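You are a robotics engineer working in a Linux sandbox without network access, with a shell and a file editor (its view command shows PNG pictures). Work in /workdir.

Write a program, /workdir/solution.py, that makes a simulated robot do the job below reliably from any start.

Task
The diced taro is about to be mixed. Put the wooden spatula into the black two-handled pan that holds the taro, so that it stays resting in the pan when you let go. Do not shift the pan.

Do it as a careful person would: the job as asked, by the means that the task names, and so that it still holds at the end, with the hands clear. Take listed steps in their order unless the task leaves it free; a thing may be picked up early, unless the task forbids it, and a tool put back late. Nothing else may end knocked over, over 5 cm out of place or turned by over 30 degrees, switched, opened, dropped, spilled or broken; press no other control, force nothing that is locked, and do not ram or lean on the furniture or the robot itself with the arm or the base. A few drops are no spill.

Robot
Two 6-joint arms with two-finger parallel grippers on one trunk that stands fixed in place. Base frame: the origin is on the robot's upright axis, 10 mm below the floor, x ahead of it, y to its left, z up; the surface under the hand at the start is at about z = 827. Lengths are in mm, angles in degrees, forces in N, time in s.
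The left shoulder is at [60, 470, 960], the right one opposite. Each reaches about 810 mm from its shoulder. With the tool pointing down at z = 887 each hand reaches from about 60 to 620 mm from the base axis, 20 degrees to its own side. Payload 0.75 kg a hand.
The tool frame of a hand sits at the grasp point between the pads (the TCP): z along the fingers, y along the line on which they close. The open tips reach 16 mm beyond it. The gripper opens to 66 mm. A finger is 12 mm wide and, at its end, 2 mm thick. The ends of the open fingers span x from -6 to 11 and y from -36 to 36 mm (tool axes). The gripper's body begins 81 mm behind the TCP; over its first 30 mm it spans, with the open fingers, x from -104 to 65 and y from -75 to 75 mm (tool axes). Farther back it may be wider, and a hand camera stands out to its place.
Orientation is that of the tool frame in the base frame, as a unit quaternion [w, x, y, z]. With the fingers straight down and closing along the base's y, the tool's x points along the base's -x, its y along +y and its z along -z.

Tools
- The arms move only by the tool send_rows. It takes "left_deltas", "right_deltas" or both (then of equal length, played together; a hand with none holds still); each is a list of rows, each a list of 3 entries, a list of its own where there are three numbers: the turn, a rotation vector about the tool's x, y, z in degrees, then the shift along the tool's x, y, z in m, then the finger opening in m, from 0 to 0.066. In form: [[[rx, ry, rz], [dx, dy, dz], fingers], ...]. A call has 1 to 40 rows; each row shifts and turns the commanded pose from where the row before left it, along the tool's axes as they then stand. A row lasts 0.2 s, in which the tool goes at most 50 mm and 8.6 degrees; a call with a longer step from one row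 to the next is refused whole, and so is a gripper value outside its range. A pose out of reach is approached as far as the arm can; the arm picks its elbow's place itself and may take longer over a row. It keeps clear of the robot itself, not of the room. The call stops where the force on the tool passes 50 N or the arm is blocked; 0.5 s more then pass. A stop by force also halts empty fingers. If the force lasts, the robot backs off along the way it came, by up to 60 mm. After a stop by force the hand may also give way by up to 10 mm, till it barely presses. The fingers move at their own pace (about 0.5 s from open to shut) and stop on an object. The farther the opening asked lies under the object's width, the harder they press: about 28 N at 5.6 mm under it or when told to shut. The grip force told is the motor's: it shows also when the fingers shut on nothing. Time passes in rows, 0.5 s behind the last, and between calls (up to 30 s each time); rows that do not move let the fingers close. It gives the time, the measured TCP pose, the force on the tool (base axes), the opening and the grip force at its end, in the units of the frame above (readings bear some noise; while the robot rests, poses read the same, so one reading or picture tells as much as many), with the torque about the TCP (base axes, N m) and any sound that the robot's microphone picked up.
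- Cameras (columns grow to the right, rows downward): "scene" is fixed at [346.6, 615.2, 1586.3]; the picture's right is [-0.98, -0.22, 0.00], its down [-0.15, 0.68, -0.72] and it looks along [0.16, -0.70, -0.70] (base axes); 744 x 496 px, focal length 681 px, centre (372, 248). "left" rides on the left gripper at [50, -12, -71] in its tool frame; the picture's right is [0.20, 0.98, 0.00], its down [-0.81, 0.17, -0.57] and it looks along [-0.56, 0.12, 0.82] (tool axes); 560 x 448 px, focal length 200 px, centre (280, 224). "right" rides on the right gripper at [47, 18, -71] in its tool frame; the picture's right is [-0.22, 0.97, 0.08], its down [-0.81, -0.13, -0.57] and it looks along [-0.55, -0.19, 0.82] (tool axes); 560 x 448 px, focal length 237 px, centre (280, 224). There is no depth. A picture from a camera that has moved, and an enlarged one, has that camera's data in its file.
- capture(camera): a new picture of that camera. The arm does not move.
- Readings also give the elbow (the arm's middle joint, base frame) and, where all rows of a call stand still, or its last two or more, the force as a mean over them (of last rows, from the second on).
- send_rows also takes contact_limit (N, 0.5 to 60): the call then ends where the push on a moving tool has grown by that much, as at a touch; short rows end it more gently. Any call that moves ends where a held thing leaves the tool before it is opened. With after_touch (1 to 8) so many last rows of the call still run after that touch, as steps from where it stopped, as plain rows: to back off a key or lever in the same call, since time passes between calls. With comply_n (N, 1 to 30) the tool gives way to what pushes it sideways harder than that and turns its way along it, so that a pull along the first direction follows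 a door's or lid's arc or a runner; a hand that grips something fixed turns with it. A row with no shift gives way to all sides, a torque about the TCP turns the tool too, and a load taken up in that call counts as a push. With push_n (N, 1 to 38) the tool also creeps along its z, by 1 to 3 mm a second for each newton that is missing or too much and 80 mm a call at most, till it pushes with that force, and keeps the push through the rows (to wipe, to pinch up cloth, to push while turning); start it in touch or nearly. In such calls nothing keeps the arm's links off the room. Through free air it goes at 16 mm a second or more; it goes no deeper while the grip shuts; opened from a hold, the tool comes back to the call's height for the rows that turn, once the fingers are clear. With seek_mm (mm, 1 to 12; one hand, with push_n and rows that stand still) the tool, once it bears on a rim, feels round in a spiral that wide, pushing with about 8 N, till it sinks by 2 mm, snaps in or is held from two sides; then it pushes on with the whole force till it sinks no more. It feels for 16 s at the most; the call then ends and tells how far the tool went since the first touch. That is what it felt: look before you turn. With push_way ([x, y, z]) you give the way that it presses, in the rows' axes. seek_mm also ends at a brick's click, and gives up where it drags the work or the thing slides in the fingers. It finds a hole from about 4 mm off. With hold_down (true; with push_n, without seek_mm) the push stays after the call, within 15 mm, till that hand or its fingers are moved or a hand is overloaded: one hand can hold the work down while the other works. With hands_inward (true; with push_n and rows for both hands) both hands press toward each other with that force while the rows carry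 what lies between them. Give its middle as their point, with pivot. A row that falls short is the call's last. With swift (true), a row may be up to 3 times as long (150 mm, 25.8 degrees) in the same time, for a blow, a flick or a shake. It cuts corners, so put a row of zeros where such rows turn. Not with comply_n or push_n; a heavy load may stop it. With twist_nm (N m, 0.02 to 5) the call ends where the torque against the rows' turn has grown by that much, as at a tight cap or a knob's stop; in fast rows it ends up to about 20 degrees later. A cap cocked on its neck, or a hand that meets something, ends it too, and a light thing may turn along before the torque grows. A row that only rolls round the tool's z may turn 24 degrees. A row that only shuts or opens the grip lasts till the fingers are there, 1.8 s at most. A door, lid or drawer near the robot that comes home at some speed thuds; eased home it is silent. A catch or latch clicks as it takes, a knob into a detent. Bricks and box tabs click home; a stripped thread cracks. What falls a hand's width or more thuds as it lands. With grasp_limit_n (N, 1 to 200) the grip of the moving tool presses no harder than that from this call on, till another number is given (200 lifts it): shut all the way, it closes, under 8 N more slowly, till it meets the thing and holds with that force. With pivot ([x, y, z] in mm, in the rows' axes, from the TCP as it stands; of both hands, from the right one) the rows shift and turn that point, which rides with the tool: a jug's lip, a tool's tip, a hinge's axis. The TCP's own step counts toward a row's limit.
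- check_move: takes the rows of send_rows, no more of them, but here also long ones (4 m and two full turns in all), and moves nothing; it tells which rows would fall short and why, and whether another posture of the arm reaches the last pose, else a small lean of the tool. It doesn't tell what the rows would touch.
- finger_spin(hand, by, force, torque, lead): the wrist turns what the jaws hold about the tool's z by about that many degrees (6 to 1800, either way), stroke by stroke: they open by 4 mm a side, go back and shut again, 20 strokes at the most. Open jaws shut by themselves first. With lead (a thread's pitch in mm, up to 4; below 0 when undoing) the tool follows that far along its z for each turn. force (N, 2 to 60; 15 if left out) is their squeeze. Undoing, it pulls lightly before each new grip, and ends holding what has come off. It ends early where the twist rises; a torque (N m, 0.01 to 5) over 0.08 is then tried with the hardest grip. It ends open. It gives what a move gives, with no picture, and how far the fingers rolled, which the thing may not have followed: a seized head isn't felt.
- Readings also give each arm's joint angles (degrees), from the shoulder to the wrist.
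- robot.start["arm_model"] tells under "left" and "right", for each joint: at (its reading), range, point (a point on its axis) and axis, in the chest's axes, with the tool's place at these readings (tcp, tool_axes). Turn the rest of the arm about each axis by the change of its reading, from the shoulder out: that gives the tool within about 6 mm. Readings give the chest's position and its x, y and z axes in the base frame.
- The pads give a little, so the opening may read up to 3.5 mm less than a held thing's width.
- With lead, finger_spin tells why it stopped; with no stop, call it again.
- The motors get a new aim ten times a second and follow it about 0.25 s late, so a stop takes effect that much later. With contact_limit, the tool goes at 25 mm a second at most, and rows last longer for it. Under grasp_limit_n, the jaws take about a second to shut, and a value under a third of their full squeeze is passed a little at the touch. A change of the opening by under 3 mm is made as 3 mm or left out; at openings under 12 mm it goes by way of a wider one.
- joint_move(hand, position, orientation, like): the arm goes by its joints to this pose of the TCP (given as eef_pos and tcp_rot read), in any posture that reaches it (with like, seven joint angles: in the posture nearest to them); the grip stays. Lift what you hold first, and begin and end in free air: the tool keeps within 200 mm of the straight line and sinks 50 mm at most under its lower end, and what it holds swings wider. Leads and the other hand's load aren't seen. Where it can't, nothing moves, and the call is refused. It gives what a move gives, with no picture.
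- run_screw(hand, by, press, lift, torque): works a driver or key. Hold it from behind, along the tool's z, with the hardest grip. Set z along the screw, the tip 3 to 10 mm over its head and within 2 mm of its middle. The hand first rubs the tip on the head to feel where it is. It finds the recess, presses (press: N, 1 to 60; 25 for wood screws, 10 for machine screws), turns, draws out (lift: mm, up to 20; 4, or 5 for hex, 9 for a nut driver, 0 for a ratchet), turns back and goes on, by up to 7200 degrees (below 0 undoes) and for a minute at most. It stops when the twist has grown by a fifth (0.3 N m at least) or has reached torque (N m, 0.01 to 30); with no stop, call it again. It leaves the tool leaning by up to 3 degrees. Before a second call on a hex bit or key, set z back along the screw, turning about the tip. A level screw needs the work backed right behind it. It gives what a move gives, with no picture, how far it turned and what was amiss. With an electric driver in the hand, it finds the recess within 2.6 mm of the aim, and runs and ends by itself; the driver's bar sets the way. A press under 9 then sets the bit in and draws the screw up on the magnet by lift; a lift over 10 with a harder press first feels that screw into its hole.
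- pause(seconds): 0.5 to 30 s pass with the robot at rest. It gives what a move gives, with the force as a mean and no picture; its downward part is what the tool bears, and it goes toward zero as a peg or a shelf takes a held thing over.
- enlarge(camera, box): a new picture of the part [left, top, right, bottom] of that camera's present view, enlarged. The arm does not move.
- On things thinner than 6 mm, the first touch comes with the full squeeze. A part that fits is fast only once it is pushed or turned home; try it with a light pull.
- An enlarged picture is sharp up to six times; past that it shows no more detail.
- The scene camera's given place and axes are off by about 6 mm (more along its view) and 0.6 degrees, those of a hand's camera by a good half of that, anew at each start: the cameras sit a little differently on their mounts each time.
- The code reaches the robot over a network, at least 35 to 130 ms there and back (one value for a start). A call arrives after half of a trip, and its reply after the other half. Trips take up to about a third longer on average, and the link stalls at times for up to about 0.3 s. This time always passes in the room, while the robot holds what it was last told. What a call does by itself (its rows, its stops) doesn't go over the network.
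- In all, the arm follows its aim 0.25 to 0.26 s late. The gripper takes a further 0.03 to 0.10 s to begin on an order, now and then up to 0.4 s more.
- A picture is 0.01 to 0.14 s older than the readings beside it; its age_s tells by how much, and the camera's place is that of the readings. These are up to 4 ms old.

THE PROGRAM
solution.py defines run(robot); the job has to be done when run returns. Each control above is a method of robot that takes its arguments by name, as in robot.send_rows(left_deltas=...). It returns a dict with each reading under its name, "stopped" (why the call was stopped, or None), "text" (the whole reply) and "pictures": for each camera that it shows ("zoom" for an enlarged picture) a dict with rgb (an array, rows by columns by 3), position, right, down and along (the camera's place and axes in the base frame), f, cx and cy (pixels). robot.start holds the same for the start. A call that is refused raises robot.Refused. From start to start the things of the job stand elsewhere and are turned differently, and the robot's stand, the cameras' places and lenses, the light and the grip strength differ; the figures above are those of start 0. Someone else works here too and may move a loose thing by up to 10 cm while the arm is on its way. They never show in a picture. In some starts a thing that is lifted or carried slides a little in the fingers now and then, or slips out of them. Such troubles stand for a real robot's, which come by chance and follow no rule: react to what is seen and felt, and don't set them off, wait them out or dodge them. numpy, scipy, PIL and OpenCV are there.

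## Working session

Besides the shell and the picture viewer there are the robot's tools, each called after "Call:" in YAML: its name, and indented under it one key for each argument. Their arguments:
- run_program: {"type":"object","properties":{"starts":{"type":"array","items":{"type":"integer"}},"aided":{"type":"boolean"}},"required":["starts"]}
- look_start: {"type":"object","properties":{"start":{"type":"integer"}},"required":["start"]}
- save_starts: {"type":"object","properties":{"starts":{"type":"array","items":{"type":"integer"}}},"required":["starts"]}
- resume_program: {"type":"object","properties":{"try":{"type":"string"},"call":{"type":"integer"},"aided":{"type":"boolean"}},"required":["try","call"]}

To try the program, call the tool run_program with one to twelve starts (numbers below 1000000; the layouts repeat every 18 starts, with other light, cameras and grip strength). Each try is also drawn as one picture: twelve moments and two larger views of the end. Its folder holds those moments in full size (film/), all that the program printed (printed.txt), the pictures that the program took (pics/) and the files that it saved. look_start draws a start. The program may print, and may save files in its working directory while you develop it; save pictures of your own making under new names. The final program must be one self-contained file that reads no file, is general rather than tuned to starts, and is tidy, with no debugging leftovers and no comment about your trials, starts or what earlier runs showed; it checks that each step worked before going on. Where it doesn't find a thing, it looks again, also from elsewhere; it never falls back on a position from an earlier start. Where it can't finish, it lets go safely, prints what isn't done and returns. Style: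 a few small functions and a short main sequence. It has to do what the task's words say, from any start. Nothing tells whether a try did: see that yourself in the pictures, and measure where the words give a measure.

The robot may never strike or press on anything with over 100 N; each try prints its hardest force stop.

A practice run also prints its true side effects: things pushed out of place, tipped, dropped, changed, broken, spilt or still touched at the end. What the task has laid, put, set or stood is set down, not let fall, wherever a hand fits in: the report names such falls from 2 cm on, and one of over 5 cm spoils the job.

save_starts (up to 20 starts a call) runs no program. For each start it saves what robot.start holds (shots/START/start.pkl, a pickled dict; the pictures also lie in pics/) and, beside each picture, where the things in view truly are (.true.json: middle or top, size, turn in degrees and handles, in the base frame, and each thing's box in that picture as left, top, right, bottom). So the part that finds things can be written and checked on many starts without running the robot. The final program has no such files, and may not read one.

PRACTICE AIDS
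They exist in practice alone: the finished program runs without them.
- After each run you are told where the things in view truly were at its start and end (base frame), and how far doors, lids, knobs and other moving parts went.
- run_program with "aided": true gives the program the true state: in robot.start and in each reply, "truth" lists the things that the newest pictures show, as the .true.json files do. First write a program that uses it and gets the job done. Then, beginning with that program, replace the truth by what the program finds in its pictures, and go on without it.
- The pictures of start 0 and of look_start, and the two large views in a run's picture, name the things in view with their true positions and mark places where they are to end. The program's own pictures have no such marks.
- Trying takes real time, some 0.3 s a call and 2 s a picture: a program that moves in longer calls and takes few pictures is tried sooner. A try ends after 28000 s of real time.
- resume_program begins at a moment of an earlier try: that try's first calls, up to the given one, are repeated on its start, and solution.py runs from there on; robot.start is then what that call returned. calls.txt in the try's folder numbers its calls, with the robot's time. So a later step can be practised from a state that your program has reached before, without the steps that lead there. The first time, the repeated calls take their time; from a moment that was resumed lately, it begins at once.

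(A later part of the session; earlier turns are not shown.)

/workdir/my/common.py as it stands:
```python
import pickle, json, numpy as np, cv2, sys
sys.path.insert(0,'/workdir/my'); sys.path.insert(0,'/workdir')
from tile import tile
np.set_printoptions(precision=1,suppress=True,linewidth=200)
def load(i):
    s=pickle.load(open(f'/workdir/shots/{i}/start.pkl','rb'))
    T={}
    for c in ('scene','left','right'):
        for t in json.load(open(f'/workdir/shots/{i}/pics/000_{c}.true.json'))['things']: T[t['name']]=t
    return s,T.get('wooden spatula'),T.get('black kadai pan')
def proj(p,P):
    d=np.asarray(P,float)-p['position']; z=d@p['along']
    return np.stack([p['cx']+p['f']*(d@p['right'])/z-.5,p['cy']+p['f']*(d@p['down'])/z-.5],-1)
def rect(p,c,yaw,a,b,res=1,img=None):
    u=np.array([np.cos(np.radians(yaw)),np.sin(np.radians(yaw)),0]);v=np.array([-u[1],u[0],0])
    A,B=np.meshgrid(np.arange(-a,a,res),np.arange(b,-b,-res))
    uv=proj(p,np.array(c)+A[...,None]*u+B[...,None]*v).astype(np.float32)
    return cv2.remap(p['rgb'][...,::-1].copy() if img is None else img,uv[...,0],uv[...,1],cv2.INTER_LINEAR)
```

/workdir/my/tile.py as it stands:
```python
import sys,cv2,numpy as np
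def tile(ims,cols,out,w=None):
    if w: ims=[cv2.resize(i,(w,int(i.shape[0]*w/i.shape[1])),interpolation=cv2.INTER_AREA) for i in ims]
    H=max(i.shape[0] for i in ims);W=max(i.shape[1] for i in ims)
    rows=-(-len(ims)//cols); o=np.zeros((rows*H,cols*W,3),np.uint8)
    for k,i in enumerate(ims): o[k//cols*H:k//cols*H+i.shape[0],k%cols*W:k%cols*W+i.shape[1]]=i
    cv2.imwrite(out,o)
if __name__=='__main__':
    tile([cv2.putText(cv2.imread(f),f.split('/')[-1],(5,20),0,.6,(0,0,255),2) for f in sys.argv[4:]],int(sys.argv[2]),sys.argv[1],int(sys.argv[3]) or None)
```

```bash
cd /workdir && cp core.py solution.py; for s in 1020 1021 20020; do echo == $s; grep -B9 'pick_up' runs/019_start$s/log.txt | sed 's/ P\[.*//' | cut -c1-150; grep 'choose_plan\|approach' runs/019_start$s/log.txt | sed 's/ P\[.*//'; done; cd my; python3 - <<'E'
from common import *
import glob
for s in (1020,1021):
    L=[l.split() for l in open(f'/workdir/runs/018_start{s}/calls.txt') if l[0].isdigit()]
    t=0
    print(s,[(l[0],l[1],round(float(l[1])-float(p[1]),1)) for p,l in zip(L,L[1:]) if float(l[1])-float(p[1])>2.6 and l[3]=='send_rows'])
E
```

```text
== 1020
  41.4    . r 1 [315.8 -97.1 824.2] F [-0.3 -1.7 11.9] w 51.8 j [ 30  93   0  56 -21] S[333 -68 816] y75.0 t0 f808.0
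  42.2    . r 1 [315.8 -97.1 824.2] F [-1.5 -1.8  8.4] w 51.8 j [ 30  93   0  56 -21] S[333 -68 816] y75.0 t0 f808.0
  43.0    . r 1 [315.8 -97.2 824.3] F [-2.  -1.6  6.4] w 51.8 j [ 30  93   0  56 -21] S[333 -68 816] y75.0 t0 f808.0
  43.8    . r 1 [315.6 -97.3 824.3] F [-4.4 -7.4  2.5] w 52.1 j [ 30  93   0  56 -21] S[333 -68 816] y75.0 t0 f808.0
  44.6    . r 1 [314.8 -98.2 824.5] F [-3.5 -5.7  0. ] w 52.1 j [ 30  93   0  56 -21] S[333 -68 816] y75.0 t0 f808.0
  45.4    . r 1 [314.2 -99.3 824.5] F [-4.3 -5.8 -0.6] w 52.1 j [ 30  93   0  57 -21] S[333 -68 816] y75.0 t0 f808.0
  48.5    . r 2 [314.2 -99.3 824.5] F [-1.2 -4.1  0.3] w 22.8 j [ 30  93   0  57 -21] S[329 -67 816] y74.0 t0 f808.0
  49.5    . r 2 [314.2 -99.3 824.5] F [-1.7 -3.3 -0.6] w 22.1 j [ 30  93   0  57 -21] S[329 -67 816] y74.0 t0 f808.0
  51.1    . r 5 [ 310.8 -104.   855.4] F [-1.3 -3.3 -8.7] w 22.1 j [ 27  91   0  63 -21] S[326 -71 847] y74.0 t1 f837.0
  51.1 pick_up -> None | S[326 -71 847] y74.0 t1 f837.0
--
 128.0    . l 1 [ 370.2 -103.6  826.3] F [0.6 0.7 4.1] w 52.1 j [ 47  71  14  22 -19] S[ 407 -186  816] y-68.0 t0 f808.0
 128.8    . l 1 [ 370.2 -103.6  826.3] F [0.  1.2 3.3] w 52.1 j [ 47  71  14  22 -19] S[ 407 -186  816] y-68.0 t0 f808.0
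 129.6    . l 1 [ 370.2 -103.6  826.3] F [-1.   2.2  1.7] w 52.1 j [ 47  71  14  22 -19] S[ 407 -186  816] y-68.0 t0 f808.0
 130.4    . l 1 [ 370.2 -103.5  826.2] F [-4.4  8.8  0.8] w 51.8 j [ 47  71  14  22 -19] S[ 407 -186  816] y-68.0 t0 f808.0
 131.3    . l 1 [ 370.2 -103.4  826.2] F [0.6 1.2 0.7] w 51.8 j [ 47  71  14  22 -19] S[ 407 -186  816] y-68.0 t0 f808.0
 132.1    . l 1 [ 370.1 -103.3  826.3] F [-2.   5.2 -1.5] w 51.8 j [ 47  71  13  22 -19] S[ 407 -186  816] y-68.0 t0 f808.0
 135.7    . l 2 [ 367.8 -104.3  826.4] F [-0.6  2.3 -0.4] w 21.4 j [ 47  71  13  22 -18] S[ 407 -186  816] y-68.0 t0 f808.0
 136.7    . l 2 [ 367.8 -104.3  826.4] F [ 3.  -5.4  0.6] w 20.8 j [ 47  71  13  22 -18] S[ 407 -186  816] y-68.0 t0 f808.0
 139.1    . l 5 [ 364.5 -100.5  852.4] F [ 1.7 -4.5  0.4] w 0.0 j [ 44  70  11  28 -16] S[ 401 -180  816] y-68.0 t0 f808.0
 139.1 pick_up RAISED stopped in row 5 (left hand): the held thing left the tool; the commanded pose is now the measured one
--
 178.2    . l 1 [364.9 -97.5 826.5] F [-2.5  4.9  7.4] w 51.8 j [ 45  74  15  21 -20] S[ 401 -180  816] y-68.0 t0 f808.0
 179.0    . l 1 [364.9 -97.5 826.5] F [-3.   5.8  7.7] w 51.8 j [ 45  74  15  21 -20] S[ 401 -180  816] y-68.0 t0 f808.0
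 179.8    . l 1 [364.9 -97.5 826.5] F [-3.8  7.1  3.4] w 51.8 j [ 45  74  15  21 -20] S[ 401 -180  816] y-68.0 t0 f808.0
 180.6    . l 1 [364.9 -97.5 826.4] F [ 4.6 -7.2  2.7] w 51.8 j [ 45  74  15  21 -20] S[ 401 -180  816] y-68.0 t0 f808.0
 181.5    . l 1 [365.  -97.5 826.4] F [ 0.7 -0.3  1.3] w 51.8 j [ 45  74  15  21 -20] S[ 401 -180  816] y-68.0 t0 f808.0
 182.3    . l 1 [364.8 -97.4 826.3] F [-2.4  5.4 -0.8] w 51.8 j [ 45  74  15  21 -20] S[ 401 -180  816] y-68.0 t0 f808.0
 185.5    . l 2 [367.5 -95.7 826.5] F [2.6 0.2 0.4] w 21.4 j [ 45  74  15  21 -20] S[ 404 -179  816] y-70.0 t0 f808.0
 186.5    . l 2 [367.6 -95.6 826.5] F [ 2.9 -0.6 -0.6] w 20.8 j [ 45  74  14  21 -20] S[ 405 -179  816] y-70.0 t0 f808.0
 188.1    . l 5 [361.8 -92.4 846.5] F [ 0.   1.6 -9.5] w 20.8 j [ 43  73  11  26 -16] S[ 398 -172  829] y-69.0 t3 f812.0
 188.1 pick_up -> None | S[ 398 -172  829] y-69.0 t3 f812.0
--
 231.1    . l 1 [354.7 -77.9 825.9] F [-3.6  7.4  9.4] w 51.8 j [ 41  81  25  18 -33] S[ 386 -161  816] y-71.0 t0 f808.0
 232.0    . l 1 [354.8 -77.8 825.9] F [-5.6  9.1  7.2] w 51.5 j [ 41  81  25  18 -33] S[ 386 -161  816] y-71.0 t0 f808.0
 232.8    . l 1 [354.7 -77.8 825.8] F [-3.9  7.6  5.7] w 51.8 j [ 41  81  25  18 -33] S[ 386 -161  816] y-71.0 t0 f808.0
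 233.6    . l 1 [354.7 -77.8 825.8] F [-0.5  1.3  3.4] w 51.8 j [ 41  81  24  18 -33] S[ 386 -161  816] y-71.0 t0 f808.0
 234.6    . l 1 [354.6 -77.7 825.8] F [0.6 0.2 2.5] w 51.8 j [ 41  81  24  18 -32] S[ 386 -161  816] y-71.0 t0 f808.0
 235.4    . l 1 [354.6 -77.7 825.9] F [ 1.4 -2.3 -1.9] w 51.8 j [ 41  81  24  18 -32] S[ 386 -161  816] y-71.0 t0 f808.0
 238.8    . l 2 [355.7 -76.2 825.8] F [ 1.7 -0.2  0.9] w 21.4 j [ 41  81  24  19 -32] S[ 389 -160  816] y-72.0 t0 f808.0
 239.9    . l 2 [355.9 -76.1 825.8] F [ 2.3 -1.4 -1. ] w 20.8 j [ 41  81  24  19 -32] S[ 389 -160  816] y-72.0 t0 f808.0
 241.5    . l 5 [351.5 -71.8 848.4] F [-0.2  0.8 -8.7] w 20.8 j [ 39  80  19  24 -27] S[ 384 -156  837] y-72.0 t1 f826.0
 241.5 pick_up -> None | S[ 384 -156  837] y-72.0 t1 f826.0
--
 287.4    . l 1 [309.6 -41.  826.5] F [-0.3  5.5 11.5] w 51.8 j [ 33  98  21   7 -25] S[ 346 -115  815] y-67.0 t177 f800.0
 288.2    . l 1 [309.7 -40.8 826.5] F [-0.4  4.8  8.4] w 51.8 j [ 33  98  21   7 -24] S[ 346 -115  815] y-67.0 t177 f800.0
 289.1    . l 1 [309.6 -40.7 826.5] F [-3.9  7.5  6.4] w 51.8 j [ 33  98  19   7 -22] S[ 346 -115  815] y-67.0 t177 f800.0
 289.9    . l 1 [309.6 -40.7 826.5] F [-4.3  7.1  3.3] w 51.8 j [ 33  98  19   8 -22] S[ 346 -115  815] y-67.0 t177 f800.0
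 290.7    . l 1 [309.6 -40.7 826.5] F [-3.5  4.7  0.1] w 51.8 j [ 33  98  18   8 -21] S[ 346 -115  815] y-67.0 t177 f800.0
 291.5    . l 1 [309.6 -40.6 826.6] F [ 0.3 -0.2 -1.7] w 51.8 j [ 33  98  18   8 -20] S[ 346 -115  815] y-67.0 t177 f800.0
 294.9    . l 2 [307.8 -40.4 826.6] F [ 3.9 -8.4  1.7] w 21.1 j [ 33  98  17   8 -20] S[ 347 -115  816] y-67.0 t177 f801.0
 296.5    . l 2 [307.6 -40.5 826.7] F [-0.3  0.8 -0.3] w 20.5 j [ 33  98  14   8 -17] S[ 347 -114  815] y-66.0 t177 f800.0
 298.1    . l 5 [306.3 -35.5 852.4] F [-1.   0.6 -9.8] w 20.5 j [ 29  97   8  15 -12] S[ 344 -109  836] y-67.0 t174 f812.0
 298.1 pick_up -> None | S[ 344 -109  836] y-67.0 t174 f812.0
  16.6 choose_plan -> ((right, 0.38, 0, 0), <[ 405.  -171.8  813.2] ypr[-65.   0.   0.] L284 s0.00>, 85) | S[333 -68 816] y75.0 t0 f808.0
  24.5 approach -> <[322.8 -59.7 820.9] ypr[77.2 -2.6  1.7] L284 s0.66> | S[333 -68 816] y75.0 t0 f808.0
 104.7 choose_plan -> ((left, 0.19, 40, 0), None, None) | S[ 407 -186  816] y-68.0 t0 f808.0
 114.2 approach -> <[ 405.  -187.3  818.9] ypr[-68.3   0.1   0.8] L284 s0.73> | S[ 407 -186  816] y-68.0 t0 f808.0
 156.9 choose_plan -> ((left, 0.19, 40, 0), None, None) | S[ 401 -180  816] y-68.0 t0 f808.0
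 166.2 approach -> <[ 399.1 -181.9  818.7] ypr[-68.5   0.    0.8] L284 s0.72> | S[ 401 -180  816] y-68.0 t0 f808.0
 207.3 choose_plan -> ((left, 0.19, 40, 0), None, None) | S[ 386 -161  816] y-71.0 t0 f808.0
 216.6 approach -> <[ 384.2 -163.5  817.7] ypr[-71.1  -0.    0.7] L284 s0.69> | S[ 386 -161  816] y-71.0 t0 f808.0
 259.4 choose_plan -> ((left, 0.19, 40, 0), None, None) | S[ 346 -115  815] y-67.0 t177 f800.0
 268.6 approach -> <[ 345.3 -123.9  824.7] ypr[-67.2  -0.1  -0.5] L284 s0.60> | S[ 346 -115  815] y-67.0 t177 f800.0
== 1021
  40.8    . r 1 [476.4 -10.3 840.6] F [ 1.2 -1.9  5.6] w 52.5 j [ 49  66  52  51 -90] S[481  30 836] y94.0 t0 f828.0
  41.5    . r 1 [476.4 -10.4 840.4] F [-7.1 -7.   5.7] w 52.5 j [ 49  66  52  51 -89] S[481  30 836] y94.0 t0 f828.0
  42.3    . r 1 [476.3 -10.5 840.3] F [-5.2 -5.9  4.2] w 52.2 j [ 49  66  52  51 -89] S[481  30 836] y94.0 t0 f828.0
  43.0    . r 1 [476.2 -10.5 840.2] F [-4.  -4.6  2.8] w 52.2 j [ 49  66  51  51 -89] S[481  30 836] y94.0 t0 f828.0
  43.8    . r 1 [476.2 -10.6 840.2] F [-2.8 -3.6  1.6] w 51.9 j [ 49  66  51  51 -89] S[481  30 836] y94.0 t0 f828.0
  44.5    . r 1 [476.2 -10.6 840.2] F [-3.  -2.9 -0.7] w 51.9 j [ 49  66  51  51 -89] S[481  30 836] y94.0 t0 f828.0
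  47.9    . r 2 [475.5 -10.8 840.2] F [14.7  9.8 -0.5] w 24.0 j [ 49  66  51  52 -89] S[478  30 836] y93.0 t0 f827.0
  48.9    . r 2 [475.6 -10.8 840.2] F [14.5  9.7 -0.3] w 23.1 j [ 49  66  52  51 -89] S[478  30 836] y93.0 t1 f827.0
  50.4    . r 5 [471.3 -14.6 863.2] F [-3.  -3.2 -9.2] w 23.1 j [ 47  65  48  55 -83] S[473  27 859] y94.0 t1 f848.0
  50.4 pick_up -> None | S[473  27 859] y94.0 t1 f848.0
--
 130.8    . r 1 [ 355.4 -138.5  843.4] F [-1.  -1.3 12.6] w 51.6 j [ 26  94   0  58 -19] S[ 372 -102  836] y66.0 t0 f828.0
 131.6    . r 1 [ 355.4 -138.5  843.4] F [-2.2 -1.8  9.7] w 51.6 j [ 26  94   0  58 -19] S[ 372 -102  836] y66.0 t0 f828.0
 132.3    . r 1 [ 355.3 -138.6  843.3] F [-2.4 -3.   6.5] w 51.6 j [ 26  94   0  58 -19] S[ 372 -102  836] y66.0 t0 f828.0
 133.1    . r 1 [ 355.2 -138.6  843.3] F [-2.1 -2.6  5.4] w 51.9 j [ 26  94   0  58 -19] S[ 372 -102  836] y66.0 t0 f828.0
 133.8    . r 1 [ 355.  -138.7  843.4] F [-2.9 -2.8  1.4] w 51.9 j [ 26  94   0  58 -19] S[ 372 -102  836] y66.0 t0 f828.0
 134.6    . r 1 [ 354.1 -139.4  843.4] F [-1.8 -1.4 -0.3] w 51.9 j [ 26  94   0  58 -19] S[ 372 -102  836] y66.0 t0 f828.0
 137.5    . r 2 [ 353.  -141.1  843.7] F [1.3 0.4 1.8] w 23.4 j [ 26  94   0  59 -19] S[ 368 -100  836] y65.0 t0 f828.0
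 138.5    . r 2 [ 352.8 -141.3  843.7] F [ -8.6 -10.9   1. ] w 22.8 j [ 26  94   0  59 -19] S[ 367 -100  836] y64.0 t0 f828.0
 140.0    . r 5 [ 349.7 -144.5  873.4] F [ -2.   -1.6 -10.2] w 22.8 j [ 24  92   0  66 -19] S[ 364 -103  865] y65.0 t1 f854.0
 140.0 pick_up -> None | S[ 364 -103  865] y65.0 t1 f854.0
--
 179.2    . r 1 [ 309.4 -155.4  843.8] F [-1.4 -2.3 14.4] w 51.6 j [ 20 106   0  53  -7] S[ 330 -119  835] y58.0 t1 f825.0
 179.9    . r 1 [ 309.4 -155.4  843.8] F [ 3.5  2.6 12.1] w 51.6 j [ 20 106   0  53  -7] S[ 330 -119  835] y58.0 t1 f825.0
 180.7    . r 1 [ 309.2 -155.4  843.8] F [-0.7 -2.1  7.4] w 51.9 j [ 20 106   0  53  -7] S[ 330 -119  835] y58.0 t1 f825.0
 181.4    . r 1 [ 309.1 -155.4  843.8] F [1.4 2.4 6.4] w 51.9 j [ 20 106   0  53  -8] S[ 330 -119  835] y58.0 t1 f825.0
 182.2    . r 1 [ 308.8 -155.6  843.8] F [2.1 2.1 0.4] w 51.9 j [ 20 106   0  54  -8] S[ 330 -119  835] y58.0 t1 f825.0
 182.9    . r 1 [ 308.7 -155.7  843.8] F [ 2.2  3.3 -1.2] w 51.9 j [ 20 106   0  54  -9] S[ 330 -119  835] y58.0 t1 f825.0
 186.1    . r 2 [ 306.6 -158.2  843.5] F [-0.2  0.  -0.1] w 23.4 j [ 20 106   0  55  -8] S[ 327 -117  834] y56.0 t1 f824.0
 187.1    . r 2 [ 306.6 -158.2  843.5] F [ 0.5 -0.1 -0.5] w 22.5 j [ 20 106   0  55  -8] S[ 327 -118  834] y56.0 t1 f824.0
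 188.6    . r 5 [ 303.9 -161.2  877.5] F [ -1.   -1.2 -10.4] w 22.5 j [ 16 103   0  61  -8] S[ 324 -120  868] y57.0 t0 f859.0
 188.6 pick_up -> None | S[ 324 -120  868] y57.0 t0 f859.0
--
 263.6    . l 1 [393.7 -38.5 847.3] F [-0.2  2.   8.7] w 51.9 j [ 38  85  51  24 -70] S[ 408 -129  836] y-80.0 t0 f828.0
 264.3    . l 1 [393.8 -38.5 847.3] F [-2.6  4.6  8.5] w 51.9 j [ 38  85  50  24 -70] S[ 408 -129  836] y-80.0 t0 f828.0
 265.1    . l 1 [393.8 -38.4 847.3] F [-2.5  3.9  6.6] w 51.9 j [ 38  85  50  24 -70] S[ 408 -129  836] y-80.0 t0 f828.0
 265.8    . l 1 [393.7 -38.4 847.2] F [-2.   3.8  5. ] w 51.9 j [ 38  85  50  24 -70] S[ 408 -129  836] y-80.0 t0 f828.0
 266.6    . l 1 [393.6 -38.4 847.2] F [-2.5  2.6  3.4] w 51.9 j [ 38  85  50  24 -69] S[ 408 -129  836] y-80.0 t0 f828.0
 267.3    . l 1 [393.5 -38.4 847.3] F [-2.9  2.4 -0.5] w 52.2 j [ 38  85  49  24 -69] S[ 408 -129  836] y-80.0 t0 f828.0
 270.7    . l 2 [396.  -36.4 847.2] F [-4.8  7.5  2.2] w 22.2 j [ 38  84  48  25 -67] S[ 412 -128  836] y-81.0 t0 f828.0
 271.6    . l 2 [393.7 -38.  847.4] F [ 4.8 -4.3  1.2] w 21.3 j [ 38  84  49  25 -68] S[ 410 -130  836] y-81.0 t0 f827.0
 273.2    . l 5 [388.2 -33.5 866.1] F [-1.2 -0.3 -9.4] w 21.3 j [ 36  84  41  29 -59] S[ 404 -125  853] y-81.0 t1 f843.0
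 273.2 pick_up -> None | S[ 404 -125  853] y-81.0 t1 f843.0
  15.4 choose_plan -> ((right, 0.38, 45, 0), <[421.6 -86.  842.6] ypr[70.  0.  0.] L281 s0.00>, 85) | S[481  30 836] y94.0 t0 f828.0
  23.7 approach -> <[467.2  28.5 832.7] ypr[97.   2.  -0.2] L281 s0.61> | S[481  30 836] y94.0 t0 f828.0
  95.5 choose_plan -> ((right, 0.38, 0, 0), <[ 410.  -120.3  844.1] ypr[-77.   0.   0.] L280 s0.00>, 85) | S[429 -91 836] y66.0 t0 f828.0
 103.1 approach -> None | S[401 -96 836] y66.0 t0 f828.0
 107.2 choose_plan -> ((right, 0.38, 0, 0), <[ 410.  -120.3  844.1] ypr[-77.   0.   0.] L280 s0.00>, 85) | S[ 372 -102  836] y66.0 t0 f828.0
 114.4 approach -> <[ 369.3 -108.1  838.7] ypr[67.6  1.7 -0.6] L280 s0.66> | S[ 372 -102  836] y66.0 t0 f828.0
 156.1 choose_plan -> ((right, 0.38, 0, 0), <[ 409.6 -122.   842.4] ypr[-77.   0.   0.] L281 s0.00>, 85) | S[ 330 -119  835] y58.0 t1 f825.0
 163.0 approach -> <[ 327.1 -125.9  837.2] ypr[59.7  0.5 -0.5] L281 s0.65> | S[ 330 -119  835] y58.0 t1 f825.0
 243.2 choose_plan -> ((left, 0.19, 43, 0), None, None) | S[ 408 -129  836] y-80.0 t0 f828.0
 251.6 approach -> <[ 408.8 -127.   839.2] ypr[-79.2  -0.6   2.3] L280 s0.65> | S[ 408 -129  836] y-80.0 t0 f828.0
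== 20020
  37.4    . r 1 [523.6 -76.3 855. ] F [ 5.6 10.5 14.1] w 52.4 j [ 43  67 -28  48  60] S[463 -83 840] y179.0 t0 f832.0
  38.2    . r 1 [523.6 -76.3 855. ] F [-4.4 -1.8  9.6] w 52.4 j [ 43  67 -28  48  60] S[463 -83 840] y179.0 t0 f832.0
  39.0    . r 1 [523.6 -76.4 854.9] F [-5.2 -4.2  8.4] w 52.2 j [ 43  67 -28  48  60] S[463 -83 840] y179.0 t0 f832.0
  39.7    . r 1 [523.5 -76.5 854.9] F [-5.1 -2.8  7.5] w 52.0 j [ 43  67 -28  48  60] S[463 -83 840] y179.0 t0 f832.0
  40.5    . r 1 [523.4 -76.5 854.9] F [-4.1 -3.2  4.4] w 51.9 j [ 43  67 -28  48  59] S[463 -83 840] y179.0 t0 f832.0
  41.2    . r 1 [523.1 -76.6 854.9] F [-4.1 -5.1 -0.8] w 51.7 j [ 43  67 -28  49  59] S[463 -83 840] y179.0 t0 f832.0
  47.0    . r 2 [522.6 -79.4 854. ] F [-4.7 -5.1  1.8] w 22.4 j [ 43  67 -27  49  59] S[463 -84 840] y179.0 t0 f832.0
  48.0    . r 2 [522.4 -79.4 853.9] F [-13.2 -13.7   0.6] w 21.8 j [ 43  67 -27  49  59] S[462 -84 840] y179.0 t0 f832.0
  49.7    . r 5 [518.8 -83.4 874.7] F [ 3.3  1.  -7.4] w 22.4 j [ 42  65 -25  55  56] S[458 -88 853] y179.0 t5 f831.0
  49.7 pick_up -> None | S[458 -88 853] y179.0 t5 f831.0
--
 118.1    . l 1 [367.8  43.9 849.5] F [-0.9  1.4 11.8] w 51.9 j [ 28  95  16  32 -32] S[398 -40 840] y-69.0 t0 f832.0
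 118.8    . l 1 [367.8  43.9 849.5] F [ 0.3  2.1 11.1] w 51.9 j [ 28  95  16  32 -32] S[398 -40 840] y-69.0 t0 f832.0
 119.6    . l 1 [367.8  43.9 849.5] F [-1.5  2.4  8.3] w 51.9 j [ 28  95  16  32 -32] S[398 -40 840] y-69.0 t0 f832.0
 120.4    . l 1 [367.8  43.9 849.5] F [-1.2  3.2  6.5] w 51.9 j [ 28  95  16  32 -32] S[398 -40 840] y-69.0 t0 f832.0
 121.1    . l 1 [367.7  43.9 849.5] F [-2.8  3.6  3.9] w 51.9 j [ 28  95  16  32 -32] S[398 -40 840] y-69.0 t0 f832.0
 121.9    . l 1 [367.2  44.2 849.6] F [-5.7  5.6 -0.1] w 52.0 j [ 28  95  16  33 -32] S[398 -40 840] y-69.0 t0 f832.0
 124.9    . l 2 [366.6  45.  849.2] F [0.  1.5 2.9] w 22.1 j [ 28  95  15  33 -32] S[400 -39 840] y-70.0 t0 f832.0
 125.8    . l 2 [366.2  44.6 849.4] F [ 0.5 -0.2  2.4] w 21.4 j [ 28  95  16  33 -32] S[399 -39 841] y-69.0 t0 f832.0
 128.3    . l 5 [364.   48.2 874.2] F [ 0.  -1.7  0.2] w 0.0 j [ 25  93  13  40 -29] S[391 -36 840] y-69.0 t0 f832.0
 128.3 pick_up RAISED stopped in row 5 (left hand): the held thing left the tool; the commanded pose is now the measured one
--
 163.9    . l 1 [358.7  45.8 849.1] F [-2.   5.8 16.4] w 51.2 j [ 27  97  15  31 -30] S[391 -36 840] y-69.0 t0 f832.0
 164.6    . l 1 [358.7  45.7 849.1] F [-3.1  4.8 13.1] w 51.2 j [ 27  97  15  31 -30] S[391 -36 840] y-69.0 t0 f832.0
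 165.4    . l 1 [358.5  45.7 849.1] F [-2.9  6.1  9.9] w 51.2 j [ 27  97  15  31 -30] S[391 -36 840] y-69.0 t0 f832.0
 166.2    . l 1 [358.3  45.7 849.1] F [-2.7  5.   6.5] w 51.3 j [ 27  97  15  31 -30] S[391 -36 840] y-69.0 t0 f832.0
 166.9    . l 1 [358.   45.7 849.2] F [-5.8  7.7  1.8] w 51.7 j [ 27  97  15  31 -30] S[391 -36 840] y-69.0 t0 f832.0
 167.7    . l 1 [357.7  45.7 849.6] F [-4.   5.3 -1. ] w 51.9 j [ 27  97  14  31 -30] S[391 -36 840] y-69.0 t0 f832.0
 170.8    . l 2 [356.5  46.2 849.2] F [-4.1  4.5  1.5] w 21.9 j [ 27  97  15  32 -30] S[390 -36 841] y-69.0 t0 f832.0
 171.8    . l 2 [356.8  46.7 849. ] F [-4.9  6.9  1.5] w 21.4 j [ 27  97  14  32 -30] S[391 -36 840] y-69.0 t0 f832.0
 173.3    . l 5 [352.9  50.6 874. ] F [  0.2   0.5 -10.3] w 21.4 j [ 24  95  12  38 -27] S[386 -31 864] y-69.0 t1 f853.0
 173.3 pick_up -> None | S[386 -31 864] y-69.0 t1 f853.0
  15.0 choose_plan -> ((right, 0.38, 30, 180), <[383.4 -11.1 837.4] ypr[-65.   0.   0.] L292 s0.00>, 85) | S[463 -83 840] y179.0 t0 f832.0
  23.1 approach -> <[490.  -82.4 837.9] ypr[-177.8    4.1    3.7] L292 s0.52> | S[463 -83 840] y179.0 t0 f832.0
  99.1 choose_plan -> ((left, 0.19, 25, 0), None, None) | S[398 -40 840] y-69.0 t0 f832.0
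 107.1 approach -> <[393.2 -42.2 836.3] ypr[-71.7  -0.2   3.6] L291 s0.77> | S[398 -40 840] y-69.0 t0 f832.0
 142.9 choose_plan -> ((left, 0.19, 25, 0), None, None) | S[391 -36 840] y-69.0 t0 f832.0
 151.2 approach -> <[386.  -38.2 835.1] ypr[-71.5  -0.4   3.4] L291 s0.76> | S[391 -36 840] y-69.0 t0 f832.0
1020 [('4', '9.0', 4.4), ('10', '16.3', 3.0), ('12', '20.0', 3.3), ('22', '31.2', 3.1), ('46', '53.3', 3.8), ('52', '65.5', 4.6), ('57', '71.8', 3.1), ('59', '75.5', 3.4), ('95', '106.0', 3.0), ('100', '116.5', 5.4), ('135', '152.8', 4.5), ('137', '157.5', 4.6), ('143', '164.9', 3.0), ('145', '168.6', 3.1), ('178', '196.7', 3.0), ('183', '205.6', 2.9), ('185', '210.4', 4.7), ('191', '217.6', 3.0), ('193', '221.0', 3.0), ('225', '248.9', 3.6), ('230', '256.4', 3.0), ('268', '290.8', 2.8), ('270', '295.6', 4.7), ('276', '302.9', 3.0)]
1021 [('4', '9.2', 4.8), ('9', '15.3', 3.7), ('11', '19.6', 3.5), ('44', '46.8', 4.1), ('88', '90.7', 4.7), ('93', '96.7', 3.7), ('95', '100.7', 3.0), ('130', '129.0', 3.9), ('136', '140.6', 4.7), ('141', '146.6', 3.8), ('143', '150.1', 3.2), ('182', '180.1', 2.9), ('227', '223.4', 4.7), ('232', '229.7', 4.0), ('234', '233.5', 2.9), ('271', '262.4', 3.0), ('277', '273.2', 5.6), ('321', '313.0', 4.7), ('323', '317.9', 4.8), ('328', '324.1', 3.8), ('330', '327.6', 2.9), ('361', '352.4', 3.4), ('367', '364.6', 4.9), ('372', '370.7', 3.8), ('374', '374.1', 2.9), ('406', '399.6', 3.4), ('411', '406.7', 3.0), ('447', '436.8', 2.9), ('449', '441.5', 4.6), ('454', '447.6', 3.8)]
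```

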